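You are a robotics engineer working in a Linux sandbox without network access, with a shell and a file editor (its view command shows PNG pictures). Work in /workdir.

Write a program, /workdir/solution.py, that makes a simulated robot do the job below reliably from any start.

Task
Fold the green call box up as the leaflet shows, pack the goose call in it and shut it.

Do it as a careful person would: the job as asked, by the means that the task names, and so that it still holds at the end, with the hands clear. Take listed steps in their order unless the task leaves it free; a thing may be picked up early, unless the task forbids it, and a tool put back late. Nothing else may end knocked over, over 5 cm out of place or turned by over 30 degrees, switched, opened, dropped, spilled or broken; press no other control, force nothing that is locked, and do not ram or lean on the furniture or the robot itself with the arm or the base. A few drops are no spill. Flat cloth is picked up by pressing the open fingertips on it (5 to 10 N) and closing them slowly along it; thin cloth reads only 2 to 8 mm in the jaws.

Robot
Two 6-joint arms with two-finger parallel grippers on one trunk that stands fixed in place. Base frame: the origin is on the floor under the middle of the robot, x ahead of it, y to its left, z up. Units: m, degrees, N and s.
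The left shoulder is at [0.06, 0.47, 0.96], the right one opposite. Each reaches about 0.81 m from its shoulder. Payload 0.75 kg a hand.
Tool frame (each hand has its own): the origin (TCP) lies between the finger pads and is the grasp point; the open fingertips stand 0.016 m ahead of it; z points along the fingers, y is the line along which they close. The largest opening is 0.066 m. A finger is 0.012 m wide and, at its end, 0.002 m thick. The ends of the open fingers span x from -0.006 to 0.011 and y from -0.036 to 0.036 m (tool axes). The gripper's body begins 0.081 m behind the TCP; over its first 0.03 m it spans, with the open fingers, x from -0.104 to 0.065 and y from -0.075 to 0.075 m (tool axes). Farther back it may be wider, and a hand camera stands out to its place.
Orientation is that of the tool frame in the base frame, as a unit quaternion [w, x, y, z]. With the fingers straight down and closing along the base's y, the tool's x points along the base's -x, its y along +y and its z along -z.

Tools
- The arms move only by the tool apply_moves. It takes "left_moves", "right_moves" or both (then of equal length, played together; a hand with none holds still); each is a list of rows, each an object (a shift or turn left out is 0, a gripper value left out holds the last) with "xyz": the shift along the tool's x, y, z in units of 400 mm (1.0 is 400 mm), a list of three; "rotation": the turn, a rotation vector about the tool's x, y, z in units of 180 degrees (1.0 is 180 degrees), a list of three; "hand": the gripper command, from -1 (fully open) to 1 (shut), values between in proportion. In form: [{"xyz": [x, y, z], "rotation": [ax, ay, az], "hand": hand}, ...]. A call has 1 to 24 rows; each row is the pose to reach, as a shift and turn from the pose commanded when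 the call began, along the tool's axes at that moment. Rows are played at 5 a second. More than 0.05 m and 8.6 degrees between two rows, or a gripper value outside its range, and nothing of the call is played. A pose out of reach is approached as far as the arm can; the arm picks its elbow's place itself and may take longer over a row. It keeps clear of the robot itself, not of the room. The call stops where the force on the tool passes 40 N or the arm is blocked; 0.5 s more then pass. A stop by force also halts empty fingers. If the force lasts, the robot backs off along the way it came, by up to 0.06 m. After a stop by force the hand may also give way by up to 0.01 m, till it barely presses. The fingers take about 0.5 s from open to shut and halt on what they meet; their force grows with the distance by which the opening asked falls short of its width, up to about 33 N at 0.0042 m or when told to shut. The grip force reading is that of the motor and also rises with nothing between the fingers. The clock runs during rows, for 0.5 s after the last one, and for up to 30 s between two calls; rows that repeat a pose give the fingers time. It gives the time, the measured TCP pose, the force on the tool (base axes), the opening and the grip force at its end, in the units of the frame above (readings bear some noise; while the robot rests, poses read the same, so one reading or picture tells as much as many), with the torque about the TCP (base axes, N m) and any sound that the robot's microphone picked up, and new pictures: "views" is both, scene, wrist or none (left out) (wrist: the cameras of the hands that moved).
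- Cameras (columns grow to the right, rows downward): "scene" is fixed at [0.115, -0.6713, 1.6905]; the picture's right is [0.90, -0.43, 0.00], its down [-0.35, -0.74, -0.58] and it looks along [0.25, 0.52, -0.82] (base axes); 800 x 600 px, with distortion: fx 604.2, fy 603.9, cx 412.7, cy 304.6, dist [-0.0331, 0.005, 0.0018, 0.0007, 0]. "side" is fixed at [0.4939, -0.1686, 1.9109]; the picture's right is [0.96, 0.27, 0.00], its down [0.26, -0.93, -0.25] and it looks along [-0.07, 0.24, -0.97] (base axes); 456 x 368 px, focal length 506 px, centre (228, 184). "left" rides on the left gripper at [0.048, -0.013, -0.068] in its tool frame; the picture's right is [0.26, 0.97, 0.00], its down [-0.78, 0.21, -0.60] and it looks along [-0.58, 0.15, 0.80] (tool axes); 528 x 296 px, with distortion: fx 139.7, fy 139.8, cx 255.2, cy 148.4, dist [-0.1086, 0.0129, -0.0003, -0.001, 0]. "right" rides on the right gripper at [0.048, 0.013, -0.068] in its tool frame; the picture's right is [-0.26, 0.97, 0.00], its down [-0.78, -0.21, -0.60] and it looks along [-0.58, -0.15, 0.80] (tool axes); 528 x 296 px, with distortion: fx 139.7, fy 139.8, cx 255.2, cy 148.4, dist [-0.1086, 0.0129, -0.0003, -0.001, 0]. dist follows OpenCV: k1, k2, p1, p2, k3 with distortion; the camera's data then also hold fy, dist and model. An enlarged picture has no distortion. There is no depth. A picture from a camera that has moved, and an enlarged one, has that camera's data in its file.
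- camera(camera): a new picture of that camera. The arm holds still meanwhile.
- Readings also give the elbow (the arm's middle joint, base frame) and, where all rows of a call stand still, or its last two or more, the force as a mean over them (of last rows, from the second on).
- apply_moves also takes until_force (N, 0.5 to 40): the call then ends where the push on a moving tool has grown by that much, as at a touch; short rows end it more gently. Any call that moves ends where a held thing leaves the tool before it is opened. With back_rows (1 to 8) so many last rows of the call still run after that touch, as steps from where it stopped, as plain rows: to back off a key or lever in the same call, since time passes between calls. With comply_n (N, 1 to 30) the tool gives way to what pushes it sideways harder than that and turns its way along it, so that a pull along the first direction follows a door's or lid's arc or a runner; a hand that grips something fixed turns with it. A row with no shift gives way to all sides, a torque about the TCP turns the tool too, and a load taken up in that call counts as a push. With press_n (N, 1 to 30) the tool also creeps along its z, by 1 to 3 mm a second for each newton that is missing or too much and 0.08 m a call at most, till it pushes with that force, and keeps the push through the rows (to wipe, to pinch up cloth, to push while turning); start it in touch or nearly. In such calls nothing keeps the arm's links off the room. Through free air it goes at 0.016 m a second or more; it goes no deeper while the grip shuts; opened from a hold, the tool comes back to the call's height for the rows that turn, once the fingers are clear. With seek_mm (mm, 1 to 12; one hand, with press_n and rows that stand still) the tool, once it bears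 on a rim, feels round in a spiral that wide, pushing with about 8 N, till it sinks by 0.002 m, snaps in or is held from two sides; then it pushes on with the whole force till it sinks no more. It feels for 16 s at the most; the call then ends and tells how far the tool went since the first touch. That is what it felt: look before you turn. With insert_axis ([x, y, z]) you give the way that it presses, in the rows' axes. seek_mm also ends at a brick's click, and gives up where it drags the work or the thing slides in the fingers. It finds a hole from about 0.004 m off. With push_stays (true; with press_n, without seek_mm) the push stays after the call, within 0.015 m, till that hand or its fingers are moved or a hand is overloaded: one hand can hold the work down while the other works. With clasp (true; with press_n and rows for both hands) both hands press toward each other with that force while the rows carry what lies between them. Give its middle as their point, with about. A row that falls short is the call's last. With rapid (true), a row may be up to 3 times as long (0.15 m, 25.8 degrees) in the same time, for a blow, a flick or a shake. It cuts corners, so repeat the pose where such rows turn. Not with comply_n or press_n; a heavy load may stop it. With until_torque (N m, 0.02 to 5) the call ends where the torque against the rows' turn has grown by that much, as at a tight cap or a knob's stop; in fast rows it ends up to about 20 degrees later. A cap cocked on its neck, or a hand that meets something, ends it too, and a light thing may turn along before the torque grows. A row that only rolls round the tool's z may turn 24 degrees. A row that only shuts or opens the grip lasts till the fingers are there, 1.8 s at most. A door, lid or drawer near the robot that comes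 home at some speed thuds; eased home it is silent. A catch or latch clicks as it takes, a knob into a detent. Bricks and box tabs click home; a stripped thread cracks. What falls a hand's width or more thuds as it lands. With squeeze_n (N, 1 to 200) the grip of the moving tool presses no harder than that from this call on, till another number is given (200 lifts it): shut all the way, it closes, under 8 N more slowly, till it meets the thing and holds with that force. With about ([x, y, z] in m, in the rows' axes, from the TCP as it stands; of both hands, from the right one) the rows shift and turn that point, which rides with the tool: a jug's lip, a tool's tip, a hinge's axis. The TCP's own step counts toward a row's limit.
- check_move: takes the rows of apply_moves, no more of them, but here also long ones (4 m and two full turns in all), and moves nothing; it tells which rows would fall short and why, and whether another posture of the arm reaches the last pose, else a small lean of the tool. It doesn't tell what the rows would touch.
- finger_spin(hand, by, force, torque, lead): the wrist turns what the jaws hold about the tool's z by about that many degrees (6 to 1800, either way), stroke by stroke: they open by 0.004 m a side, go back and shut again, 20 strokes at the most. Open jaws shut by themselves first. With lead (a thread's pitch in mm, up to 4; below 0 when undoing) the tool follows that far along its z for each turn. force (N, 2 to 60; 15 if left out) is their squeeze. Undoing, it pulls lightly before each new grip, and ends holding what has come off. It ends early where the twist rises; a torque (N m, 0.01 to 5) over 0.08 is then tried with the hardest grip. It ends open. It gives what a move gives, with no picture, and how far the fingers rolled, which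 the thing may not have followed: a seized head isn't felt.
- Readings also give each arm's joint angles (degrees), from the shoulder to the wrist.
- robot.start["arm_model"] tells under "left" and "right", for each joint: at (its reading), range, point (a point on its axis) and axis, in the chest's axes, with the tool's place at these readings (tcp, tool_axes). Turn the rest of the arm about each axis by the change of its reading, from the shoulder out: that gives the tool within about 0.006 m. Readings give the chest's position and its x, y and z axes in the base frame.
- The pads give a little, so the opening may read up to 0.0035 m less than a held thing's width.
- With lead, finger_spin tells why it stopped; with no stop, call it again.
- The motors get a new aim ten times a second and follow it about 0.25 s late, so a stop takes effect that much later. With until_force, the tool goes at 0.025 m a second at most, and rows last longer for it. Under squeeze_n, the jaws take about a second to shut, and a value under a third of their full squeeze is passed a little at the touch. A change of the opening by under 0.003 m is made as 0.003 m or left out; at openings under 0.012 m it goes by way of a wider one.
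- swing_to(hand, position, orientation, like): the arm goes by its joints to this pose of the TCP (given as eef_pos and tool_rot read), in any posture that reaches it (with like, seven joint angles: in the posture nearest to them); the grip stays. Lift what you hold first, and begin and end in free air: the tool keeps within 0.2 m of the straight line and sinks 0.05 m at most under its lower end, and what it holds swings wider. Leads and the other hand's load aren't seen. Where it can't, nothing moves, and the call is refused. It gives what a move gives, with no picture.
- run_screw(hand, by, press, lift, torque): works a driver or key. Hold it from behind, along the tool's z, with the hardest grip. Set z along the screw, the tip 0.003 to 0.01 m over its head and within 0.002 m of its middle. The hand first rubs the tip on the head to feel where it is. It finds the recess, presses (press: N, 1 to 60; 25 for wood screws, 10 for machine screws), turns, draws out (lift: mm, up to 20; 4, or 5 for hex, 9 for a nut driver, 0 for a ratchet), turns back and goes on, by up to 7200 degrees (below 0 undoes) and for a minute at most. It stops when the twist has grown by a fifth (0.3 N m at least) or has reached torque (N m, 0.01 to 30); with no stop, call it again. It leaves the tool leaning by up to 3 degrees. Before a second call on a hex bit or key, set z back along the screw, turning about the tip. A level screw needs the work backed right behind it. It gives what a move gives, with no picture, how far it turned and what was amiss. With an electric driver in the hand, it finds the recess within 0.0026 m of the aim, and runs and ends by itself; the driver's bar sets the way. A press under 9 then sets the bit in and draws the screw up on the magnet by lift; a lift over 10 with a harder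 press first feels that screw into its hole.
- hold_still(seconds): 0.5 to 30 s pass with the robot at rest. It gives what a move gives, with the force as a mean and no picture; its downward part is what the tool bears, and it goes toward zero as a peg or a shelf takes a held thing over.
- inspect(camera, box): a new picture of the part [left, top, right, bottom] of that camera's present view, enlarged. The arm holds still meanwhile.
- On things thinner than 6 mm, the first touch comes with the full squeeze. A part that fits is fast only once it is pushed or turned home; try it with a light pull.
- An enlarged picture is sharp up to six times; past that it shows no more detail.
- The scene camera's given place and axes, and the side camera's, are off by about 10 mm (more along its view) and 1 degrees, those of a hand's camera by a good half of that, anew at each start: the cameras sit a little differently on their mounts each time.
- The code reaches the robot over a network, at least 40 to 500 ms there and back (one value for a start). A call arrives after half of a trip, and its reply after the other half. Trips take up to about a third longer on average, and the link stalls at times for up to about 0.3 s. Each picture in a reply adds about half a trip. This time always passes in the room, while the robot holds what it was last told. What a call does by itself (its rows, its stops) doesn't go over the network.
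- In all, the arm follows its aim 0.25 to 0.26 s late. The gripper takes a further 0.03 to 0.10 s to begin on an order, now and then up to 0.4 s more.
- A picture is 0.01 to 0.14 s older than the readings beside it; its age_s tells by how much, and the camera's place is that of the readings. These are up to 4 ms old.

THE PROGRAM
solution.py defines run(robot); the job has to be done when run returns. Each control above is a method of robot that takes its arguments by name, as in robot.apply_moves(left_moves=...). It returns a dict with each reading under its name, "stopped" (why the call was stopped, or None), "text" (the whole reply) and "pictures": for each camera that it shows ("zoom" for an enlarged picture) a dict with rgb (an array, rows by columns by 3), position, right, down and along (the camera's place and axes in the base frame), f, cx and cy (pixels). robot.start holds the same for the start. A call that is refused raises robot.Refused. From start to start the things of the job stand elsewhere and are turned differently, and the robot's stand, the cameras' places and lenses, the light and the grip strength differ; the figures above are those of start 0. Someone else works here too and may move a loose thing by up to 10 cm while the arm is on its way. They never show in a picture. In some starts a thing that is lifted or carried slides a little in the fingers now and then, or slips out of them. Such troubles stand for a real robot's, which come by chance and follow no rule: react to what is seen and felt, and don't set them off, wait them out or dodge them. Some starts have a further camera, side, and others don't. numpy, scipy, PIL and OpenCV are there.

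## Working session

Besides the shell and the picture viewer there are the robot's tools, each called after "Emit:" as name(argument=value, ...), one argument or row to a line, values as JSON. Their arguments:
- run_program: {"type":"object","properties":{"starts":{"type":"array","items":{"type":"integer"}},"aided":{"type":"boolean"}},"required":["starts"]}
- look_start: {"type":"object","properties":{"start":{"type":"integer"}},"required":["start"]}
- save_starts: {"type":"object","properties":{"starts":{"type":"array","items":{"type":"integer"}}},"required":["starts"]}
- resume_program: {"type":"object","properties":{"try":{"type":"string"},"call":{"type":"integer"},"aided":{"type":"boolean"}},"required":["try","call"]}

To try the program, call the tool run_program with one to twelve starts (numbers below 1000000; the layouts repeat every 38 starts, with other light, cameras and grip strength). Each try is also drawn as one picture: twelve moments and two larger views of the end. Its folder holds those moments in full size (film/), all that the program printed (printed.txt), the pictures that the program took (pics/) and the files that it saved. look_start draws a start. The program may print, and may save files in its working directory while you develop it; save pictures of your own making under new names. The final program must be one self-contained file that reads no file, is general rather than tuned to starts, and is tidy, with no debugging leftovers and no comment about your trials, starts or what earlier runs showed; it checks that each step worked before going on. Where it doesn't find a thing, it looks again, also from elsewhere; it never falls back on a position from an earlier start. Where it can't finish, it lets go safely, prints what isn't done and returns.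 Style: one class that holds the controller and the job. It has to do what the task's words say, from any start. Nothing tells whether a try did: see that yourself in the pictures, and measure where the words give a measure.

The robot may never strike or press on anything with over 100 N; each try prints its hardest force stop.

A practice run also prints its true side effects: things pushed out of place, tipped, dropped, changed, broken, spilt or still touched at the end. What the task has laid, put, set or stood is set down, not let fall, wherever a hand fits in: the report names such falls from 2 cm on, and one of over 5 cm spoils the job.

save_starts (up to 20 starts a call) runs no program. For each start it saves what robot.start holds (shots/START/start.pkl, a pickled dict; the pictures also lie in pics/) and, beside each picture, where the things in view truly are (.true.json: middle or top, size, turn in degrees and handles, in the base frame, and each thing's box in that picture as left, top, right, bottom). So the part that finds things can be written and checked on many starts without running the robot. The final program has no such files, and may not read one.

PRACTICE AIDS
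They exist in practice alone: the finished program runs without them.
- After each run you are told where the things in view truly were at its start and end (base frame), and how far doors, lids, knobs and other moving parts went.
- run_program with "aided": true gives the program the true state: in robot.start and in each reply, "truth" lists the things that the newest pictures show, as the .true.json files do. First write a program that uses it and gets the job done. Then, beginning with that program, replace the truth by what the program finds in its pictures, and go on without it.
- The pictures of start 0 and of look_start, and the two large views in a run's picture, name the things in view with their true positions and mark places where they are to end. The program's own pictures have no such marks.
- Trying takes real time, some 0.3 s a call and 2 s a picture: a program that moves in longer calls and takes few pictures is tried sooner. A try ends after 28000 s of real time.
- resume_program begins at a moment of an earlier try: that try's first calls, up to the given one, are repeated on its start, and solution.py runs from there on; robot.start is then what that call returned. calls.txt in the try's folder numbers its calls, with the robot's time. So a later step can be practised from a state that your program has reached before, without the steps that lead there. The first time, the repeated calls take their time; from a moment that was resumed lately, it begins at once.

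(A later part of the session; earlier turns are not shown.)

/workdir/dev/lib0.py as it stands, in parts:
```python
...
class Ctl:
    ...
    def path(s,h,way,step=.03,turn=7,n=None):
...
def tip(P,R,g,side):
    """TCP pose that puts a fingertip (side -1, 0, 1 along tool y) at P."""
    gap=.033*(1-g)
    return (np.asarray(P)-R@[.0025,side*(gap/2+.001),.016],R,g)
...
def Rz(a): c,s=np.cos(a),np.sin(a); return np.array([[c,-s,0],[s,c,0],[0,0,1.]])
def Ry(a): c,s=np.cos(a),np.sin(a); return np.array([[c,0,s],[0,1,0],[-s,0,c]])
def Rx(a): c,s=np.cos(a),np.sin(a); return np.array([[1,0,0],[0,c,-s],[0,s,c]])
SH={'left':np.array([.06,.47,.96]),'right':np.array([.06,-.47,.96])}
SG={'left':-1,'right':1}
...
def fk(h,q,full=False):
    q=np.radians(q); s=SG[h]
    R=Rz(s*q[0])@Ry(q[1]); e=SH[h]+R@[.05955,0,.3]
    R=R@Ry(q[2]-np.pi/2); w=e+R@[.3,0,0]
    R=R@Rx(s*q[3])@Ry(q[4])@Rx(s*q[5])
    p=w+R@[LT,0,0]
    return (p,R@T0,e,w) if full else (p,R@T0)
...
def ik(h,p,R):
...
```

View /workdir/out/a.png

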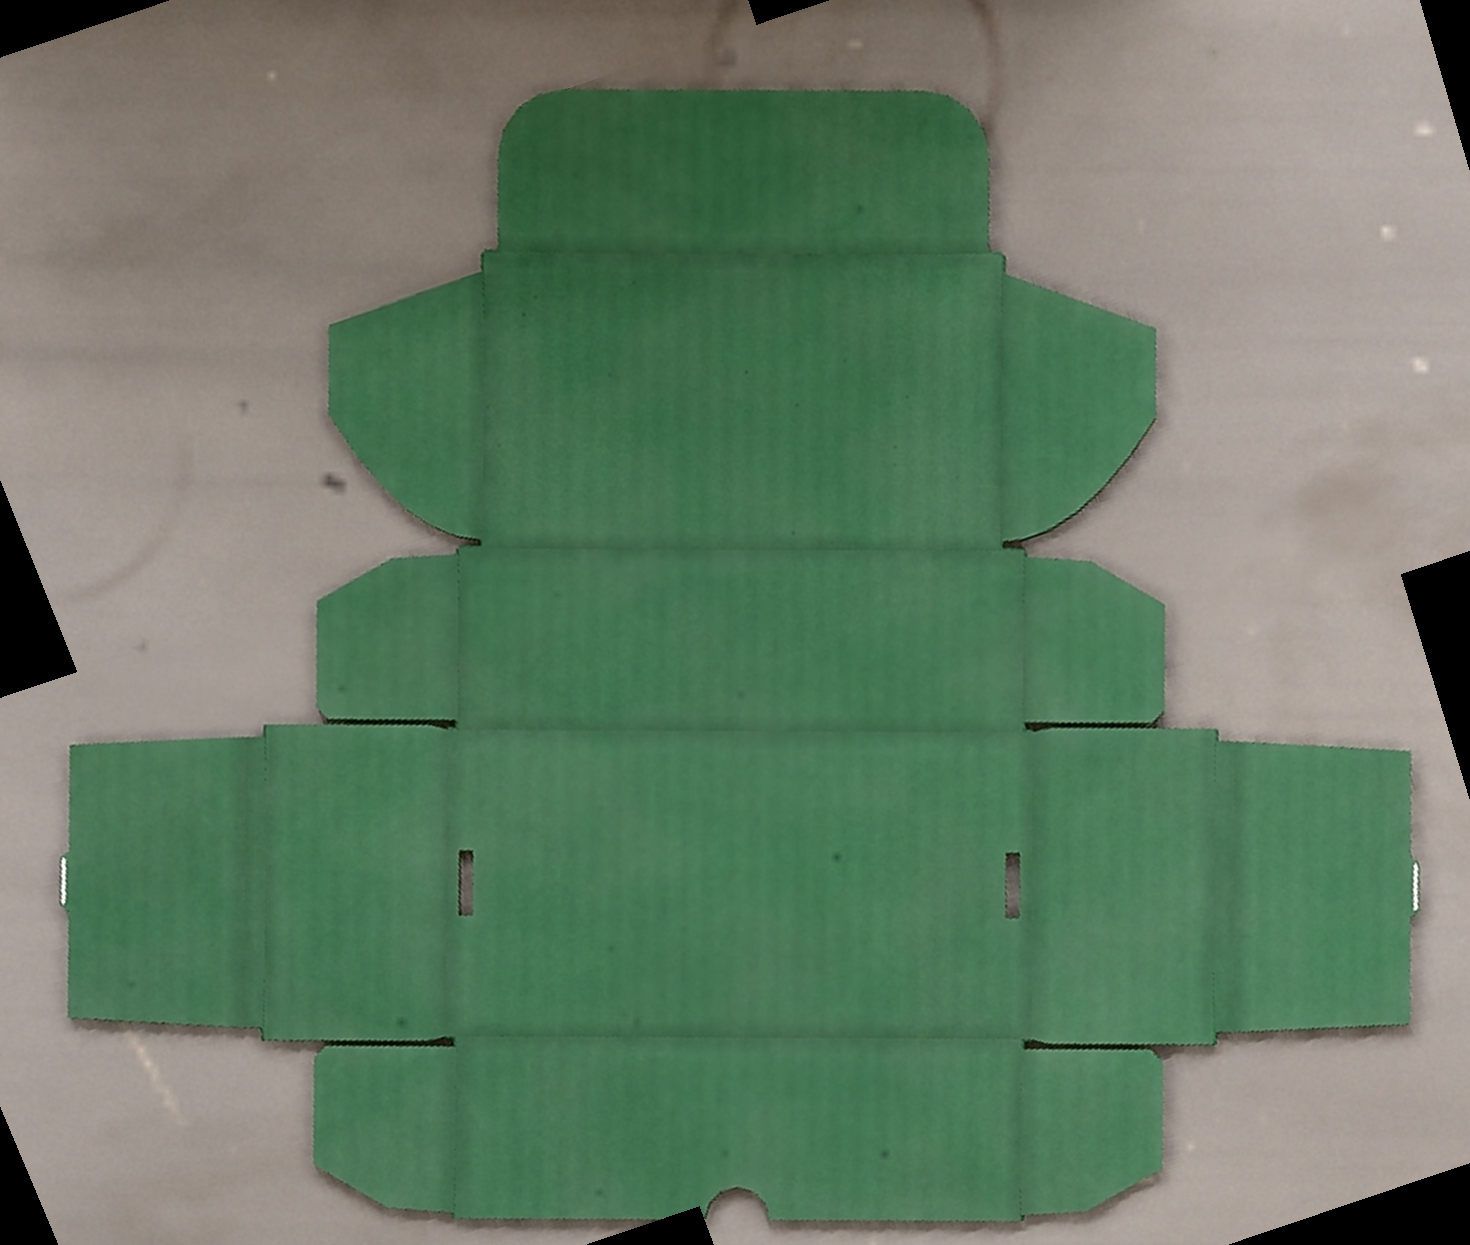

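```bash
cd /workdir; cat > dev/vis0.py <<'E'
import numpy as np, cv2, json, pickle, glob
from scipy.spatial.transform import Rotation as Rot
from scipy.ndimage import map_coordinates
from scipy.optimize import least_squares
HALF=[(-112,10.5),(-112,95),(-110,95),(-108.5,117),(-95.5,141.8),(-57,141.8),None,(52.7,143),(52.7,159.3),(48.6,159.3),(48.3,166),(45.6,224.3),(10,224.3),None,(-10,224.3),(-45.6,224.3),(-48.3,166),(-48.6,159.3),(-52.7,159.3),(-52.7,143),None,
 (57,141.8),(95.5,141.8),(108.5,117),(110,95),None,(116,93),(120.5,104),(128,115),(141,127),(156.5,138.3),(187,138.3),(204.5,87),(212,87),(212,82),(244,82),(253,80),(260,75),(264.5,68),(266,60),(266,0)]
def outline(step=4.):
    P=[];N=[]
    for a,b in zip(HALF,HALF[1:]):
        if a is None or b is None: continue
        a,b=np.array(a,float),np.array(b,float); L=np.linalg.norm(b-a)
        if L<7: continue
        n=max(1,int((L-5)/step)); 
        for t in (np.linspace(2.5,L-2.5,n+1) if L>12 else [L/2]):
            p=a+(b-a)*t/L; d=(b-a)/L
            for s in(1,-1): P.append([p[0],s*p[1],3.]); N.append([d[0],s*d[1],0])
    return np.array(P)/1000,np.array(N)
def inside_mask():
    pts=[(-112,0)]+[p for p in HALF[:6]]+[(-52.7,143),(-52.7,159.3),(-48.6,159.3),(-45.6,224.3),(45.6,224.3),(48.6,159.3),(52.7,159.3),(52.7,143)]+[p for p in HALF[21:] if p]
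    return np.array(pts+[(u,-v) for u,v in pts[::-1]],np.float32)
POLY=inside_mask()
OP,OT=outline()
ON=np.c_[OT[:,1],-OT[:,0],0*OT[:,0]]
for i in range(len(OP)):
    q=(OP[i]+.0015*ON[i])*1000
    if cv2.pointPolygonTest(POLY,(float(q[0]),float(q[1])),False)>0: ON[i]*=-1
def camR(c): return np.column_stack([c['right'],c['down'],c['along']])
def pix(c,X):
    x=X[...,0]/X[...,2]; y=X[...,1]/X[...,2]
    if c.get('dist') is not None:
        k1,k2,p1,p2,k3=c['dist']; r=x*x+y*y; f=1+k1*r+k2*r*r+k3*r**3
        x,y=x*f+2*p1*x*y+p2*(r+2*x*x),y*f+p1*(r+2*y*y)+2*p2*x*y
    return np.stack([c['f']*x+c['cx'],c.get('fy',c['f'])*y+c['cy']],-1)
def green(rgb):
    a=rgb.astype(np.float32); return a[...,1]-.7*a[...,0]-.3*a[...,2]
def edges(c,G,V,Rc,pc,P,N,reach,off=-.5):
    X=(P-pc)@Rc; ok=(X[:,2]>.03)&(np.hypot(X[:,0],X[:,1])<2.3*X[:,2])
    idx=np.where(ok)[0]; X=X[ok]; uv=pix(c,X)
    T=np.cross(N[ok],[0,0,1]); t=pix(c,X+1e-3*T@Rc)-uv; t/=np.linalg.norm(t,axis=1)[:,None]; n=np.c_[t[:,1],-t[:,0]]
    n*=np.sign(((pix(c,X+1e-3*N[ok]@Rc)-uv)*n).sum(1))[:,None]
    s=np.arange(-reach-4,reach+4.01,.5)
    S=uv[:,None]+s[None,:,None]*n[:,None]+off
    g=map_coordinates(G,[S[...,1],S[...,0]],order=1,cval=np.nan); v=map_coordinates(V,[S[...,1],S[...,0]],order=1,cval=np.nan)
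    out=[]
    for k in range(len(idx)):
        d=g[k,:-6]-g[k,6:]; d=np.nan_to_num(d[5:-5],nan=-1); j=np.argmax(d)+8
        if d.max()<12 or j<8 or j>len(s)-9: continue
        hi,lo=g[k,j-8:j-4].mean(),g[k,j+5:j+9].mean()
        if not(hi-lo>18) or not v[k,j+5:j+9].mean()>.9*v[k,j-8:j-4].mean(): continue
        e=s[j-5]-.25+.5*np.clip((g[k,j-5:j+6]-lo)/(hi-lo),-.2,1.2).sum()
        out.append((idx[k],*(uv[k]+e*n[k]),*n[k]))
    return np.array(out).reshape(-1,5)
def fitcam(c,rgb,o,B,reaches=(16,10,5,3,2)):
    G=cv2.GaussianBlur(green(rgb),(0,0),.6); V=rgb.astype(np.float32).mean(2)
    P=o+OP@B.T; N=ON@B.T; R0=camR(c); p0=np.array(c['position']); x=np.zeros(6)
    get=lambda x:(Rot.from_rotvec(x[:3]).as_matrix()@R0,p0+x[3:])
    for reach in reaches:
        E=edges(c,G,V,*get(x),P,N,reach)
        if len(E)<20: return None
        i=E[:,0].astype(int)
        def res(x):
            R,p=get(x); return np.r_[((pix(c,(P[i]-p)@R)-E[:,1:3])*E[:,3:]).sum(1),x[:3]/.05*reach/4,x[3:]/.01*reach/4]
        r=least_squares(res,x,loss='cauchy',f_scale=max(.5,reach/4),x_scale=[1,1,1,.2,.2,.2]); x=r.x
    return get(x),E,r.fun[:-6],np.sqrt(np.diag(np.linalg.inv(r.jac.T@r.jac)))*.4
E
cat > dev/cal1.py <<'E'
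import sys; sys.path.insert(0,'dev')
from vis0 import *; from kin import *
R=sys.argv[1]
L=pickle.load(open(R+'/log.pkl','rb'))
T={t['name']:t for t in L[0][3]['truth']}; b=T['green call box']; o=np.array(b['centre']); o[2]=.74
f=T.get('green call box left inner wall'); d=np.array(f['centre'])-o; a=np.arctan2(d[1],d[0])-np.pi/2
print(np.degrees(a)); a=np.radians(float(sys.argv[2])); B=Rz(a)
views=[l for l in L if l[2].get('views')=='wrist']
fs=[f for f in sorted(glob.glob(R+'/pics/*.png')) if ('left' in f or 'right' in f) and '000_' not in f]
print(len(views),len(fs)); D=[]
for l,f in zip(views,fs):
    h='left' if 'left' in f else 'right'; c=json.load(open(f[:-3]+'json')); rgb=cv2.imread(f)[...,::-1]
    r=fitcam(c,rgb,o,B)
    if r is None: print(f,'none'); continue
    (Rc,pc),E,res,sd=r
    q=l[3][h+'_tool_rot']; Rt=Rot.from_quat(q[1:]+q[:1]).as_matrix(); pt=np.array(l[3][h+'_eef_pos'])
    dR=Rc@camR(c).T; tipr=pt+Rt@[0,0,.016]; tipt=pc+dR@(tipr-c['position'])
    print(h[0],len(E),'%.2f'%np.median(np.abs(res)),'rot(tool)',np.round(np.degrees(Rt.T@Rot.from_matrix(dR).as_rotvec()),1),'tip(base)',np.round((tipt-tipr)*1000,1),'tip(tool)',np.round(Rt.T@(tipt-tipr)*1000,1),'sd',np.round(sd[3:].max()*1000,1))
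    D.append(dict(h=h,c=c,E=E,Rc=Rc,pc=pc,pt=pt,Rt=Rt,q=np.delete(l[3][h+'_joint angles'],2),cmd=l[4][h],o=o,B=B,f=f,med=np.median(np.abs(res))))
pickle.dump(D,open(R+'/cal.pkl','wb'))
E
python3 dev/cal1.py runs/006_start8 0.1
```

```text
0.0
44 44
l 194 0.15 rot(tool) [-2.1  2.3  1. ] tip(base) [-3.2  4.6 -3.1] tip(tool) [ 5.8 -0.4  2.7] sd 0.2
l 163 0.08 rot(tool) [-0.6  2.1  2.5] tip(base) [-2.7  2.6 -2.1] tip(tool) [ 2.9 -3.   1. ] sd 0.2
l 147 0.13 rot(tool) [-0.9 -1.6  2.4] tip(base) [-5.1 -6.2  1. ] tip(tool) [ 3.4 -6.7 -2.9] sd 0.4
l 94 0.13 rot(tool) [-1.6 -1.2  2.4] tip(base) [-6.  -6.3  1.7] tip(tool) [ 4.8 -6.5 -3.6] sd 0.5
l 126 0.08 rot(tool) [-1.4  0.6  3. ] tip(base) [-4.5 -0.9 -0.5] tip(tool) [ 0.9 -4.4 -0.8] sd 0.5
l 125 0.10 rot(tool) [ 1.4 -1.4  1.9] tip(base) [ 2.3 -9.9  1.4] tip(tool) [ 9.4 -3.6 -1.9] sd 0.5
l 251 0.08 rot(tool) [-1.  -1.3  2.4] tip(base) [-6.3 -6.2 -0.4] tip(tool) [6.2 4.4 4.4] sd 0.3
l 185 0.11 rot(tool) [-1.9  2.3  1.7] tip(base) [-3.6  3.5 -1.3] tip(tool) [ 4.7 -1.9  1. ] sd 0.3
l 201 0.08 rot(tool) [-1.2  2.5  2.4] tip(base) [-7.   3.5 -4.5] tip(tool) [ 8.  -2.9  3.1] sd 0.3
l 189 0.09 rot(tool) [-0.8  1.3  2.9] tip(base) [-2.3  0.5  0. ] tip(tool) [ 0.  -2.2 -0.9] sd 0.3
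l 207 0.09 rot(tool) [-2.7 -0.4  1.2] tip(base) [-6.   0.1 -1.7] tip(tool) [ 5.3 -0.8  3. ] sd 0.3
l 91 0.06 rot(tool) [-1.1 -2.1  1.4] tip(base) [-2.1 -6.   1.2] tip(tool) [ 5.2 -3.7 -1.2] sd 0.4
l 158 0.08 rot(tool) [ 1.8 -0.3  2.4] tip(base) [ -2.9 -14.5   2.9] tip(tool) [13.1 -5.5 -5.1] sd 0.5
l 167 0.09 rot(tool) [ 0.2 -1.9  2.3] tip(base) [-3.1 -8.3  1.2] tip(tool) [ 8.  -3.9 -1. ] sd 0.4
l 203 0.10 rot(tool) [-2.7 -0.1  1.1] tip(base) [-4.8  1.  -0.3] tip(tool) [ 4.6 -1.5  1. ] sd 0.4
l 180 0.09 rot(tool) [-0.9 -0.7  2.8] tip(base) [-6.8 -7.3  0.6] tip(tool) [ 9.7 -2.4  0.9] sd 0.3
l 144 0.07 rot(tool) [-1.3 -1.4  2.2] tip(base) [-5.8 -4.6  0.8] tip(tool) [ 4.5 -5.5 -2.2] sd 0.6
l 159 0.09 rot(tool) [-1.3 -0.1  3.1] tip(base) [-9.2 -6.8 -0.9] tip(tool) [10.8 -3.7  1.1] sd 0.3
l 125 0.09 rot(tool) [ 1.3 -1.6  2. ] tip(base) [ 0.7 -9.2  1.4] tip(tool) [ 9.1 -1.9 -1.5] sd 0.3
l 178 0.09 rot(tool) [-2.2 -1.3  1.4] tip(base) [-6.  -2.9 -0.7] tip(tool) [5.7 0.3 3.5] sd 0.2
l 167 0.10 rot(tool) [-2.1  2.4  1.3] tip(base) [-5.8  3.8 -2.5] tip(tool) [ 6.6 -1.9  2.7] sd 0.3
l 211 0.08 rot(tool) [-0.9 -0.3  2.9] tip(base) [-8.4 -5.4 -0.4] tip(tool) [ 8.6 -5.1  0.5] sd 0.3
r 142 0.05 rot(tool) [ 0.7 -0.1 -4.3] tip(base) [0.2 0.8 1. ] tip(tool) [ 0.1  1.2 -0.5] sd 0.2
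r 199 0.08 rot(tool) [ 0.9 -0.4 -3.7] tip(base) [-0.2  4.1  2.8] tip(tool) [-3.3  0.3 -3.7] sd 0.3
r 101 0.08 rot(tool) [-0.7 -0.7 -4. ] tip(base) [ 2.6 -0.4  0.4] tip(tool) [ 0.   2.5 -0.8] sd 0.4
r 188 0.07 rot(tool) [ 0.3 -0.3 -4.2] tip(base) [-0.   1.4  1.3] tip(tool) [ 0.7  1.8 -0.4] sd 0.3
r 112 0.09 rot(tool) [ 1.  -0.3 -3.7] tip(base) [0.1 3.7 2.8] tip(tool) [-2.7  1.4 -3.6] sd 0.3
r 193 0.07 rot(tool) [ 0.3 -0.4 -4.3] tip(base) [0.4 0.4 1.1] tip(tool) [ 0.4  0.9 -0.7] sd 0.2
r 165 0.07 rot(tool) [ 0.7 -0.1 -4.2] tip(base) [-0.5  1.7  1.8] tip(tool) [ 0.8  2.3 -0.6] sd 0.3
r 87 0.05 rot(tool) [-1.3 -0.7 -3.4] tip(base) [4.4 0.9 1.1] tip(tool) [ 1.1  3.8 -2.4] sd 0.6
r 161 0.08 rot(tool) [-0.8 -0.6 -4.1] tip(base) [1.2 4.  4.3] tip(tool) [ 1.6  4.9 -3.2] sd 0.4
r 147 0.10 rot(tool) [-0.8 -0.7 -4.2] tip(base) [-2.   5.8  4.4] tip(tool) [ 1.2  6.4 -4. ] sd 0.5
r 222 0.09 rot(tool) [-0.4 -0.9 -4.4] tip(base) [-4.3  3.   2.8] tip(tool) [-2.9  4.  -3.3] sd 0.6
r 122 0.09 rot(tool) [ 0.7  0.3 -4.2] tip(base) [-1.6 -0.5  0.5] tip(tool) [ 1.7  0.5 -0.3] sd 0.5
r 256 0.07 rot(tool) [ 0.2  0.6 -4.5] tip(base) [-1.8  0.6  1.2] tip(tool) [ 1.2  1.8 -0.6] sd 0.2
r 149 0.07 rot(tool) [-0.9 -0.7 -3.6] tip(base) [4.  1.5 2.5] tip(tool) [-0.   4.2 -2.6] sd 0.6
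r 168 0.06 rot(tool) [ 0.2 -0.2 -4.4] tip(base) [-1.   1.5  1.8] tip(tool) [ 0.5  2.3 -1. ] sd 0.3
r 111 0.08 rot(tool) [-0.7 -1.  -4. ] tip(base) [ 3.7 -0.3  0.2] tip(tool) [-0.2  3.6 -1. ] sd 0.4
r 215 0.07 rot(tool) [ 0.1 -0.5 -4.5] tip(base) [-0.1 -1.1  0.1] tip(tool) [-0.7 -0.1 -0.8] sd 0.3
r 133 0.06 rot(tool) [-0.9 -0.7 -4.1] tip(base) [1.3 5.2 3.7] tip(tool) [ 1.6  5.3 -3.4] sd 0.3
r 161 0.07 rot(tool) [ 0.1 -1.  -4. ] tip(base) [0.7 2.4 2.3] tip(tool) [-0.7  3.  -1.5] sd 0.3
r 125 0.08 rot(tool) [-0.7 -1.1 -3.8] tip(base) [3.3 4.2 3.3] tip(tool) [-0.6  5.1 -3.6] sd 0.3
r 242 0.06 rot(tool) [ 1.  -0.4 -3.4] tip(base) [1.7 2.4 1.4] tip(tool) [-2.2  1.3 -2. ] sd 0.2
r 119 0.06 rot(tool) [-0.1 -0.8 -4.2] tip(base) [2.  0.9 1.6] tip(tool) [ 0.3  2.4 -1.3] sd 0.4
```

```bash
cd /workdir; cat > dev/cal2.py <<'E'
import sys; sys.path.insert(0,'dev')
from vis0 import *; from kin import *
D=pickle.load(open(sys.argv[1]+'/cal.pkl','rb'))
def axes(h,q):
    q=np.radians(q); s=SG[h]; A=[];P=[]
    A.append([0,0,s]);P.append(SH[h]); R=Rz(s*q[0]); A.append(R[:,1]);P.append(SH[h]); R=R@Ry(q[1]); e=SH[h]+R@[.05955,0,.3]
    A.append(R[:,1]);P.append(e); R=R@Ry(q[2]-np.pi/2); w=e+R@[.3,0,0]; A.append(s*R[:,0]);P.append(w); R=R@Rx(s*q[3]); A.append(R[:,1]);P.append(w); R=R@Ry(q[4]); A.append(s*R[:,0]);P.append(w)
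    return np.array(A,float),np.array(P)
def grav(h,q):
    p,R,e,w=fk(h,q,True); A,P=axes(h,q)
    M=[(1,.8,SH[h]+.7*(e-SH[h])),(2,.32,e+.35*(w-e)),(3,.41,e+.88*(w-e)),(4,.12,w+.05*R[:,2]),(5,.85,p+R@[-.018,0,-.095])]
    return np.array([sum(A[j]@np.cross(x-P[j],[0,0,-9.81*m]) for k,m,x in M if k>=j) for j in range(6)])
for h in('left','right'):
    S=[d for d in D if d['h']==h]
    for d in S:
        d['q']=min(ik(h,d['pt'],d['Rt']),key=lambda q:np.abs(q-d['q']).sum()); d['g']=grav(h,d['q'])
        d['e']=d['q']-min(ik(h,*d['cmd']),key=lambda q:np.abs(q-d['q']).sum())
    def model(x,d,mode):
        q=d['q']+x[:6]
        if mode>0: q=q+x[12:18]*d['g']
        if mode>1: q=q+x[18:24]*np.tanh(d['g']/.02)
        if mode>2: q=q+x[24:30]*d['e']
        p,R=fk(h,q); pc=d['Rt'].T@(np.array(d['c']['position'])-d['pt']); Rc=d['Rt'].T@camR(d['c'])
        return p+R@(pc+x[6:9]/1000),R@Rot.from_rotvec(np.radians(x[9:12])).as_matrix()@Rc
    def res(x,mode):
        o=[]
        for d in S:
            p,R=model(x,d,mode); dR=d['Rc']@R.T; tip=d['pt']+d['Rt']@[0,0,.016]
            o+=[(d['pc']+dR@(tip-p)-tip)*1000,np.degrees(Rot.from_matrix(dR).as_rotvec())*3]
        return np.r_[np.concatenate(o),x[:9]/10,x[9:]/3]
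    for mode in range(4):
        r=least_squares(res,np.zeros(30),args=(mode,)); e=r.fun[:-30].reshape(-1,6)
        print(h,mode,'rms',np.round(np.sqrt((e**2).mean(0))/[1,1,1,3,3,3],2)); print('   ',*[np.round(r.x[i:i+6],2) for i in range(0,12+6*mode,6)])
E
python3 dev/cal2.py runs/006_start8
```

```text
left 0 rms [0.59 0.58 0.43 0.2  0.17 0.12]
    [ 1.16  0.55 -0.64 -2.62  0.07  0.76] [ 5.31 -1.41 -2.83 -0.28  0.27  0.32]
left 1 rms [0.58 0.52 0.4  0.2  0.18 0.11]
    [ 1.16  0.69 -0.85 -2.63  0.03  0.77] [ 5.28 -1.37 -2.87 -0.29  0.28  0.31] [ 0.   -0.02  0.06 -0.12  0.14 -0.56]
left 2 rms [0.57 0.49 0.41 0.19 0.18 0.11]
    [ 1.17  0.63 -0.76 -2.65  0.03  0.76] [ 5.26 -1.4  -2.85 -0.28  0.27  0.3 ] [-0.   -0.02  0.05 -0.5   0.23 -0.61] [-0.    0.06 -0.07  0.12 -0.02  0.  ]
left 3 rms [0.57 0.43 0.34 0.19 0.18 0.12]
    [ 1.17  0.74 -0.73 -2.64  0.01  0.75] [ 5.29 -1.38 -2.83 -0.29  0.29  0.28] [-0.   -0.03  0.04 -0.63  0.25 -0.49] [ 0.    0.07 -0.07  0.12 -0.03 -0.  ] [ 0.01 -0.02  0.02  0.2  -0.04  0.09]
right 0 rms [0.38 0.37 0.34 0.13 0.12 0.11]
    [ 0.42  0.36 -0.42 -1.25 -0.12 -2.52] [ 0.08  1.27 -3.65 -0.21  0.03 -0.48]
right 1 rms [0.37 0.36 0.29 0.13 0.11 0.11]
    [ 0.41  0.67 -0.22 -1.22 -0.09 -2.54] [ 0.13  1.28 -3.67 -0.22  0.01 -0.49] [-0.   -0.03 -0.06  0.03  0.02 -0.06]
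right 2 rms [0.35 0.35 0.29 0.13 0.11 0.11]
    [ 0.41  0.62 -0.2  -1.23 -0.09 -2.55] [ 0.12  1.29 -3.68 -0.22  0.01 -0.48] [-0.   -0.03 -0.06  0.2   0.02 -0.24] [-0.    0.06 -0.02 -0.05  0.    0.01]
right 3 rms [0.35 0.34 0.27 0.13 0.11 0.1 ]
    [ 0.41  0.68 -0.19 -1.21 -0.09 -2.56] [ 0.16  1.26 -3.76 -0.22  0.02 -0.48] [-0.   -0.04 -0.07  0.    0.   -0.34] [ 0.    0.06 -0.02 -0.04  0.    0.01] [ 0.05 -0.    0.02  0.12  0.01  0.07]
```

```bash
cd /workdir; cat > dev/fr1.py <<'E'
import sys; sys.path.insert(0,'dev')
import pickle,numpy as np
from kin import *
exec(open('dev/cal2.py').read().split("for h in('left','right'):")[0].split("'rb'))")[1])
L=pickle.load(open('runs/006_start8/log.pkl','rb'))
for h in('left','right'):
    rows=[]
    for a,b in zip(L,L[1:]):
        if b[2].get('views')!='wrist' or np.allclose(a[4][h][0],b[4][h][0]): continue
        qm=np.delete(b[3][h+'_joint angles'],2); near=lambda p,R:min(ik(h,p,R),key=lambda q:np.abs(q-qm).sum())
        (p0,R0),(p1,R1)=a[4][h],b[4][h]; rv=Rot.from_matrix(R0.T@R1).as_rotvec()
        m=np.ceil(max(np.linalg.norm(p1-p0)/.03,np.degrees(np.linalg.norm(rv))/7))
        t=1-1.5/m; qa=near(p0+t*(p1-p0),R0@Rot.from_rotvec(t*rv).as_matrix()); qc=near(p1,R1)
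        rows.append((qc-qa,qm-qc,grav(h,qm)))
    V,E,G=map(np.array,zip(*rows))
    for j in range(6):
        o=np.argsort(V[:,j]); print(h,j,' '.join('%.1f:%.2f(%.1f)'%(V[i,j],E[i,j],G[i,j]) for i in o))
E
python3 dev/fr1.py
```

```text
left 0 -6.5:-0.20(0.0) -5.9:-0.02(0.0) -4.9:-0.03(0.0) -3.2:0.05(0.0) -1.6:0.15(0.0) -1.4:0.10(0.0) -0.9:-0.04(0.0) -0.7:0.21(0.0) -0.6:0.12(0.0) -0.3:0.28(0.0) -0.1:0.07(0.0) 0.1:0.02(0.0) 0.2:-0.03(0.0) 0.3:-0.12(0.0) 0.3:-0.15(0.0) 0.3:-0.13(0.0) 0.5:-0.04(0.0) 1.8:-0.21(0.0) 1.9:-0.04(0.0) 2.7:-0.00(0.0) 3.9:0.02(0.0) 5.8:0.01(0.0)
left 1 -6.0:1.21(6.5) -4.4:1.82(8.4) -3.3:1.57(6.6) -2.7:1.65(7.7) -2.6:1.73(7.2) -1.0:1.84(7.8) -1.0:1.76(8.8) -0.9:1.94(8.4) -0.6:1.79(7.9) 0.1:0.67(9.3) 0.8:0.12(7.1) 0.9:1.50(8.3) 1.2:0.18(8.0) 1.7:0.04(7.7) 1.8:0.04(8.5) 2.0:0.38(9.1) 2.1:0.17(8.0) 3.0:0.45(10.0) 3.0:0.13(9.6) 3.5:0.12(8.9) 4.2:0.26(9.0) 7.0:0.05(10.2)
left 2 -11.3:1.83(4.1) -6.8:0.89(4.0) -5.7:1.63(4.3) -5.3:1.05(3.9) -5.0:1.36(3.6) -4.5:1.03(4.2) -3.0:0.91(3.8) -2.0:0.97(3.6) -1.5:0.83(3.9) -1.4:1.27(3.8) -1.0:1.18(3.8) -0.5:0.71(3.4) -0.4:0.48(3.9) -0.2:1.05(3.9) 1.2:0.12(3.5) 1.3:0.25(4.0) 2.9:0.35(3.9) 3.7:-0.16(3.4) 3.7:0.28(3.9) 5.2:-0.18(3.9) 9.1:0.06(3.8) 12.0:0.15(3.5)
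left 3 -13.1:0.68(0.0) -10.6:0.39(0.4) -10.6:0.23(-0.1) -4.6:0.30(0.3) -2.5:0.19(-0.3) -2.3:0.09(0.0) -1.5:0.36(-0.0) -0.9:0.01(0.3) -0.1:-0.22(-0.4) 0.4:-0.27(-0.1) 1.3:-0.43(-0.3) 1.4:-0.23(0.1) 1.8:-0.28(-0.4) 2.1:-0.06(0.2) 2.5:-0.40(0.1) 3.1:-0.34(-0.3) 3.1:-0.69(0.0) 3.8:-0.49(-0.3) 11.6:-0.40(-0.4) 13.5:-0.52(0.2) 15.0:-0.35(-0.3) 15.4:-0.30(-0.1)
left 4 -10.2:0.24(0.2) -6.5:0.49(0.4) -4.6:-0.09(0.5) -4.0:0.04(-0.1) -3.3:-0.10(0.5) -3.2:0.08(0.4) -1.6:-0.01(0.1) -1.1:0.18(0.5) -0.1:-0.34(-0.1) 0.1:0.00(0.3) 0.3:-0.07(-0.1) 0.6:-0.19(-0.2) 1.0:-0.20(0.0) 2.1:-0.78(-0.2) 2.5:-0.32(0.1) 3.9:-0.12(0.2) 4.5:-0.39(0.1) 5.0:-0.27(-0.1) 5.2:-0.42(0.2) 5.6:-0.90(0.1) 5.7:-0.74(-0.1) 6.8:-0.69(-0.0)
left 5 -22.1:0.37(0.0) -16.7:-0.13(0.0) -12.1:-0.29(0.1) -11.8:0.79(-0.0) -10.5:0.21(0.0) -10.3:0.17(0.1) -9.2:-0.11(0.1) -9.0:0.08(0.0) -8.6:0.35(-0.0) -8.5:0.18(0.0) -8.3:-0.19(0.1) -4.8:0.05(-0.0) -3.3:0.11(-0.0) 2.5:-0.23(-0.1) 8.4:-0.29(0.0) 8.7:-0.39(0.0) 8.8:-0.43(0.0) 9.0:-0.39(-0.0) 10.1:-0.48(0.1) 11.4:-0.20(-0.0) 16.6:-0.01(0.1) 25.3:-0.54(0.1)
right 0 -4.5:-0.39(0.0) -2.5:0.15(0.0) -2.4:0.16(0.0) -2.3:0.03(0.0) -2.0:0.04(0.0) -1.3:0.21(0.0) -0.7:-0.03(0.0) -0.6:0.15(0.0) -0.6:0.28(0.0) 0.1:0.05(0.0) 0.2:-0.13(0.0) 0.3:-0.06(0.0) 0.4:-0.15(0.0) 0.4:-0.11(0.0) 0.5:-0.07(0.0) 0.6:-0.10(0.0) 0.8:-0.12(0.0) 1.1:-0.02(0.0) 1.2:-0.08(0.0) 1.7:-0.02(0.0) 2.2:0.23(0.0) 3.2:0.08(0.0)
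right 1 -6.6:1.70(7.0) -3.0:2.00(9.5) -2.0:1.99(9.2) -1.9:1.96(8.4) -1.9:2.03(8.6) -1.7:2.05(8.6) -1.5:2.16(9.3) -0.8:1.91(8.8) -0.1:1.80(8.8) 0.1:0.32(9.1) 0.4:0.09(8.9) 0.6:0.40(9.1) 0.9:0.30(9.7) 1.0:0.85(8.7) 1.5:-0.11(9.7) 1.7:0.23(10.0) 1.8:0.07(9.4) 2.9:-0.04(10.1) 2.9:0.23(9.3) 3.7:0.34(7.8) 5.7:0.18(10.1) 6.8:0.15(9.9)
right 2 -13.1:1.31(4.2) -9.0:1.36(3.8) -5.2:1.64(4.1) -5.1:1.79(4.4) -1.5:1.16(4.0) -1.2:1.43(3.9) -0.8:1.18(4.0) -0.6:1.29(3.9) 0.2:0.88(4.0) 0.4:0.51(3.8) 0.8:0.05(4.0) 1.1:0.56(4.1) 1.2:0.05(4.2) 1.9:-0.22(4.2) 2.1:0.62(4.1) 3.0:-0.10(3.4) 3.2:0.11(3.8) 4.4:-0.11(3.8) 4.5:0.48(3.9) 5.1:0.34(4.2) 5.1:-0.04(3.7) 8.7:0.03(3.6)
right 3 -8.6:0.25(0.4) -6.1:0.49(0.3) -5.1:0.16(0.2) -4.9:0.63(0.5) -4.1:0.12(0.3) -1.9:0.17(0.3) -0.4:0.12(-0.3) -0.4:-0.11(-0.1) 0.8:-0.19(0.0) 1.3:0.34(0.2) 1.7:-0.19(-0.2) 1.7:-0.17(-0.2) 1.8:-0.13(-0.3) 1.8:-0.34(-0.1) 2.6:-0.14(-0.1) 2.7:-0.32(-0.2) 5.9:-0.45(0.1) 6.3:-0.79(-0.2) 7.1:-0.77(-0.1) 8.0:-0.41(-0.4) 16.2:-0.52(-0.2) 18.6:-0.84(-0.2)
right 4 -12.2:0.12(0.0) -8.0:0.23(0.1) -7.2:0.39(0.1) -6.3:-0.11(-0.0) -5.9:0.10(0.1) -4.9:0.01(0.1) -4.4:-0.02(0.1) -3.2:0.51(0.2) -2.1:-0.26(0.4) -2.0:0.55(0.3) -1.0:-0.36(0.3) -0.1:-0.20(0.0) 1.1:-0.35(0.0) 1.2:0.07(0.2) 1.3:-0.40(0.0) 1.9:-0.72(-0.1) 3.8:-0.89(0.3) 4.9:-0.64(0.0) 5.1:-0.82(-0.1) 5.7:-0.78(-0.1) 7.5:-0.61(-0.4) 10.2:-0.52(-0.1)
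right 5 -17.9:0.43(0.1) -16.0:0.13(-0.0) -13.3:0.12(0.1) -12.9:-0.02(0.1) -11.1:-0.02(0.1) -10.9:-0.40(-0.0) -10.7:0.24(0.0) -10.2:0.29(0.0) -5.3:0.52(-0.0) -5.2:-0.28(0.1) -4.9:0.14(-0.1) -4.8:-0.05(0.0) -4.4:0.07(0.0) -1.3:0.48(0.0) -0.5:-0.28(0.1) 3.7:0.04(0.1) 7.9:-0.18(-0.0) 8.9:-0.48(-0.0) 9.3:-0.30(0.0) 9.7:-0.22(-0.0) 10.1:-0.05(-0.0) 10.2:-0.36(-0.0)
```

```bash
cd /workdir; cat > dev/ctl.py <<'E'
import numpy as np, json, pickle, time
import cv2
from scipy.spatial.transform import Rotation as Rot
from scipy.ndimage import map_coordinates
from scipy.optimize import least_squares

HANDS=('left','right')
SIDE={'left':1,'right':-1}
SHOULDER={h:np.array([60.,470.*SIDE[h],960.]) for h in HANDS}
UPPER=np.array([59.55,0,300.]); FORE=300.; WRIST=199.7
TOOL0=np.array([[0,0,1.],[0,1,0],[-1,0,0]])
def unit(v):
    v=np.asarray(v,float); return v/np.linalg.norm(v)
def cosd(a): return np.cos(np.radians(a))
def sind(a): return np.sin(np.radians(a))
def Rz(a): c,s=cosd(a),sind(a); return np.array([[c,-s,0],[s,c,0],[0,0,1.]])
def Ry(a): c,s=cosd(a),sind(a); return np.array([[c,0,s],[0,1,0],[-s,0,c]])
def Rx(a): c,s=cosd(a),sind(a); return np.array([[1,0,0],[0,c,-s],[0,s,c]])
def rotv(v): return Rot.from_rotvec(np.asarray(v,float),degrees=True).as_matrix()
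def logR(R): return Rot.from_matrix(R).as_rotvec(degrees=True)
def frame(z,y):
    z=unit(z); y=np.asarray(y,float); y=unit(y-z*(y@z)); return np.column_stack([np.cross(y,z),y,z])
DOWN=frame([0,0,-1],[0,1,0])
def fk(h,q,links=False):
    s=-SIDE[h]
    R=Rz(s*q[0])@Ry(q[1]); e=SHOULDER[h]+R@UPPER
    R=R@Ry(q[2]-90); w=e+FORE*R[:,0]
    R=R@Rx(s*q[3])@Ry(q[4])@Rx(s*q[5])
    return (w+WRIST*R[:,0],R@TOOL0)+((e,w) if links else ())
def ik(h,p,R,near):
    s=-SIDE[h]; w=p-WRIST*R[:,2]-SHOULDER[h]
    a=np.degrees(np.arctan2(w[1],w[0])); r=np.hypot(w[0],w[1]); d=np.hypot(r,w[2]); L=np.linalg.norm(UPPER)
    if d>L+FORE-.1: return None
    el=np.degrees(np.arctan2(w[2],r)+np.arccos((L*L+d*d-FORE**2)/(2*L*d)))
    q1=90-el-np.degrees(np.arctan2(UPPER[0],UPPER[2]))
    pitch=np.degrees(np.arctan2(L*sind(el)-w[2],r-L*cosd(el)))
    M=(Rz(a)@Ry(pitch)).T@R@TOOL0.T
    out=[]
    for g in(1,-1):
        q=np.r_[s*a,q1,pitch-q1+90,np.degrees([s*np.arctan2(g*M[1,0],-g*M[2,0]),g*np.arccos(np.clip(M[0,0],-1,1)),s*np.arctan2(g*M[0,1],g*M[0,2])])]
        out.append(near+(q-near+180)%360-180)
    return min(out,key=lambda q:np.abs(q-near).sum())
def weight(h,q):
    p,R,e,w=fk(h,q,True); S=SHOULDER[h]; out=unit(np.r_[(w-S)[:2],0])
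    M=[(.8,S+.7*(e-S)),(.32,e+.35*(w-e)),(.41,e+.88*(w-e)),(.12,w+50*R[:,2]),(.85,p+R@[-18,0,-95])]
    return sum(m*(x-S)@out for m,x in M)*.00981, sum(m*(x-e)@out for m,x in M[1:])*.00981
def tip(P,R,gap=0,side=0):
    return (np.asarray(P,float)-R@[2.5,side*(gap/2+1),16],R,gap)

class Ctl:
    def __init__(s,robot):
        s.r=robot; s.last=robot.start; s.n=0; s.log=[]
        s.off={h:np.zeros(6) for h in HANDS}
        s.cmd={h:s.read(h) for h in HANDS}
        s.goal={h:s.read(h)+(66.,) for h in HANDS}
        s.way={h:np.zeros(6) for h in HANDS}
        s.drag={h:np.array([[-.1,.02,.02,-.3,-.4,-.25],[.12,.225,.3,.3,.1,.25]]) for h in HANDS}
    def read(s,h):
        q=s.last[h+'_tool_rot']; return 1000*np.array(s.last[h+'_eef_pos']),Rot.from_quat(list(q[1:])+[q[0]]).as_matrix()
    def joints(s,h):
        q=np.delete(np.array(s.last[h+'_joint angles'],float),2); p=s.read(h)[0]
        J=np.column_stack([(fk(h,q+.01*e)[0]-fk(h,q)[0])/.01 for e in np.eye(6)])
        return q+J.T@np.linalg.solve(J@J.T+2*np.eye(3),p-fk(h,q)[0])
    def pose(s,h): return fk(h,s.joints(h)+s.off[h])
    def call(s,name,**k):
        r=getattr(s.r,name)(**k); s.n+=1
        if 'left_eef_pos' in r: s.last=r
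        s.log.append((s.n,name,{a:b for a,b in k.items() if not a.endswith('moves')},{a:b for a,b in r.items() if a!='pictures'},dict(s.cmd),dict(s.goal)))
        return r
    def lag(s,h,q,way):
        g=np.ones(6); g[1:3]=weight(h,q); a,b=s.drag[h]
        return g*((a+b)/2+way*(a-b)/2)
    def swing(s,h,p,R,like=None):
        q=Rot.from_matrix(R).as_quat(); k={} if like is None else dict(like=[float(x) for x in np.insert(like,2,0)])
        s.call('swing_to',hand=h,position=(np.asarray(p)/1000).tolist(),orientation=[float(q[i]) for i in(3,0,1,2)],**k)
        s.cmd[h]=(np.asarray(p,float),R); s.goal[h]=s.pose(h)+(s.goal[h][2],); s.way[h]=np.zeros(6)
    def move(s,step=30,turn=7,**k):
        ways={h:k.pop(h) for h in HANDS if h in k}
        n=max(map(len,ways.values())); path={h:[] for h in ways}; cur={h:s.goal[h] for h in ways}
        for i in range(n):
            nxt={}; m=1
            for h,w in ways.items():
                x=(list(w[i])+[None]*3)[:3] if i<len(w) else [None]*3
                nxt[h]=tuple(b if a is None else a for a,b in zip(x,cur[h]))
                m=max(m,np.linalg.norm(nxt[h][0]-cur[h][0])/step,np.linalg.norm(logR(cur[h][1].T@nxt[h][1]))/turn)
            m=int(np.ceil(m-1e-6))
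            for h in ways:
                (p0,R0,g0),(p1,R1,g1)=cur[h],nxt[h]; v=logR(R0.T@R1)
                path[h]+=[(p0+t*(p1-p0),R0@rotv(t*v),g0+t*(g1-g0)) for t in np.arange(1,m+1)/m]
            cur=nxt
        rows={}
        for h,P in path.items():
            q=s.joints(h); held=q.copy(); way=s.way[h].copy(); rows[h]=[]
            for j,(p,R,g) in enumerate(P):
                q1=ik(h,p,R,q+s.off[h])
                if q1 is None: raise RuntimeError('out of reach %s %s'%(h,p))
                q1=q1-s.off[h]; moved=np.abs(q1-held)>.06
                way=np.where(moved,np.sign(q1-held),way); held=np.where(moved,q1,held)
                if j==0: rows[h].append(fk(h,q-s.lag(h,q,way))+(s.goal[h][2],way,s.goal[h]) if np.linalg.norm(s.pose(h)[0]-s.goal[h][0])<2.5 else None)
                q=q1; rows[h].append(fk(h,q-s.lag(h,q,way))+(g,way,(p,R,g)))
        if step>=15 or any(r[0] is None for r in rows.values()): rows={h:r[1:] for h,r in rows.items()}
        return s.play(rows,**k)
    def play(s,rows,**k):
        out={h:[] for h in rows}; prev={h:s.cmd[h] for h in rows}
        for i in range(len(next(iter(rows.values())))):
            m=int(max(1,*[np.ceil(max(np.linalg.norm(r[i][0]-prev[h][0])/49,np.linalg.norm(logR(prev[h][1].T@r[i][1]))/8.5)) for h,r in rows.items()]))
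            for h,r in rows.items():
                p0,R0=prev[h]; p1,R1=r[i][:2]; v=logR(R0.T@R1)
                out[h]+=[(p0+t*(p1-p0),R0@rotv(t*v))+r[i][2:] for t in np.arange(1,m+1)/m]; prev[h]=p1,R1
        n=len(next(iter(out.values())))
        for i in range(0,n,24):
            a={}
            for h,P in out.items():
                p0,R0=s.cmd[h]; P=P[i:i+24]
                a[h+'_moves']=[dict(xyz=(R0.T@(r[0]-p0)/400).tolist(),rotation=(logR(R0.T@r[1])/180).tolist(),hand=float(np.clip(1-r[2]/33,-1,1))) for r in P]
                s.cmd[h]=P[-1][:2]; s.way[h]=P[-1][3]; s.goal[h]=P[-1][4]
            r=s.call('apply_moves',**a,**{x:y for x,y in k.items() if x!='views' or i+24>=n})
            if r['stopped'] or 'out of reach' in r['text']:
                say('STOP',s.n,r['stopped'],[l for l in r['text'].split('\n') if 'reach' in l])
                for h in out: s.cmd[h]=s.read(h); s.goal[h]=s.pose(h)+(s.goal[h][2],); s.way[h]=np.zeros(6)
                break
        return r
    def settle(s,*hands,tol=.8,tries=3):
        for _ in range(tries):
            rows={}
            for h in hands:
                p,R,g=s.goal[h]
                if np.linalg.norm(tip(s.pose(h)[0],s.pose(h)[1])[0]-tip(p,R)[0])<tol: continue
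                q=s.joints(h); d=ik(h,p,R,q+s.off[h])-s.off[h]-q; qc=ik(h,*s.cmd[h],q); way=s.way[h].copy()
                for j in range(6):
                    if abs(d[j])<(.04,.04,.06,.2,.15,.3)[j]: continue
                    if np.sign(d[j])==way[j]: qc[j]+=d[j]
                    else: way[j]=np.sign(d[j]); qc[j]=q[j]+d[j]-s.lag(h,q,way)[j]
                rows[h]=[fk(h,qc)+(g,way,s.goal[h])]
            if not rows: return
            s.play(rows)
E
cat > dev/dbg.py <<'E'
_out=open('out.txt','w')
def say(*a): print(*a,file=_out,flush=True)
SHORT={'front wall':'F','back wall':'B','lid':'Lid','tuck flap':'T'}
for a in('left','right'):
    for n,k in(('front ear','fe'),('back ear','be'),('outer wall','o'),('wall top','t'),('inner wall','i'),('lid wing','w')): SHORT[a+' '+n]=a[0].upper()+k
def angles(r):
    T={t['name']:t for t in r.get('truth',[])}
    o=' '.join('%s=%.0f'%(SHORT[n[15:]],t['now']) for n,t in sorted(T.items()) if 'now' in t and abs(t['now'])>.6)
    b=T.get('green call box')
    if b: o+=' | %d %d %d %d'%(*np.round(1000*np.array(b['centre'])),b['yaw']+90)+(' tilt %s'%b['tilt'] if b['tilt'] else '')
    return o
def truebox(r):
    b=[t for t in r['truth'] if t['name']=='green call box'][0]
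    return np.array([1000*b['centre'][0],1000*b['centre'][1],740.]),Rz(b['yaw']+90)
def zoom(s,cam,P,size):
    c=s.r.start['pictures'][cam]; d=np.asarray(P)/1000-c['position']; z=d@c['along']
    u=c['cx']+c['f']*(d@c['right'])/z; v=c['cy']+c['f']*(d@c['down'])/z; w=c['f']*size/z/2000
    H,W=c['rgb'].shape[:2]; hh=w*H/W
    u=np.clip(u,w,W-w); v=np.clip(v,hh,H-hh)
    return s.call('inspect',camera=cam,box=[int(u-w),int(v-hh),int(u+w),int(v+hh)])
def fmt(v,k=1): return '['+' '.join('%.*f'%(k,x) for x in v)+']'
def st(c,h,tag=''):
    p,R=c.pose(h); g=c.goal[h]; L=c.last
    say(tag,'#%d'%c.n,h[0],'err',fmt(p-g[0]),'F',fmt(L[h+'_wrist_force'],0),'gap %.1f'%(1000*L[h+'_finger_gap']),angles(L),*[l for l in L['text'].split('\n') if 'sound' in l or 'heard' in l])
def save(s): pickle.dump(s.log,open('log.pkl','wb'))
E
cat > dev/e4.py <<'E'
def run(robot):
    c=Ctl(robot); o,B=truebox(robot.start)
    c.off={'left':np.array([1.16,.55,-.64,-2.62,.07,.9]),'right':np.array([.42,.36,-.42,-1.25,-.12,-2.7])}
    W=lambda u,v,w:o+B@np.array([u,v,w])
    for h in HANDS: c.swing(h,[360,SIDE[h]*300,980],DOWN)
    Rr=B@Rx(15)@DOWN
    c.move(right=[tip(W(0,0,150),Rr),tip(W(0,0,15),Rr)]); st(c,'right'); c.settle('right'); st(c,'right')
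    for w in (6,3,0,-3,-6): c.move(right=[tip(W(0,0,w),Rr)],step=3); st(c,'right',w)
    o,B=truebox(c.last)
    Rl=B@Rx(-20)@DOWN; g=30
    c.move(left=[tip(W(25,230,100),Rl,g,1),tip(W(25,230,10),Rl,g,1)]); st(c,'left'); c.settle('left'); st(c,'left')
    for w in (4,2,1,0,-1): c.move(left=[tip(W(25,230,w),Rl,g,1)],step=2); st(c,'left',w)
    c.call('inspect',camera='left',box=[200,90,330,163])
    for v in (227,225,223,221): c.move(left=[tip(W(25,v,0),Rl,g,1)],step=2); st(c,'left',v)
    c.call('inspect',camera='left',box=[200,90,330,163])
    for a in (2,4,7,10,15,20,30,40,50,60):
        c.move(left=[tip(W(25,98+122*cosd(a),122*sind(a)),Rl,g,1)],step=4); st(c,'left',a)
        if a in (4,20,60): c.call('camera',camera='left')
    c.move(left=[tip(W(25,270,130),Rl,g,1)]); st(c,'left','rel')
    c.call('hold_still',seconds=5); st(c,'left','5s')
    save(c)
E
cat dev/ctl.py dev/dbg.py dev/e4.py > solution.py
```

```text
(no output)
```

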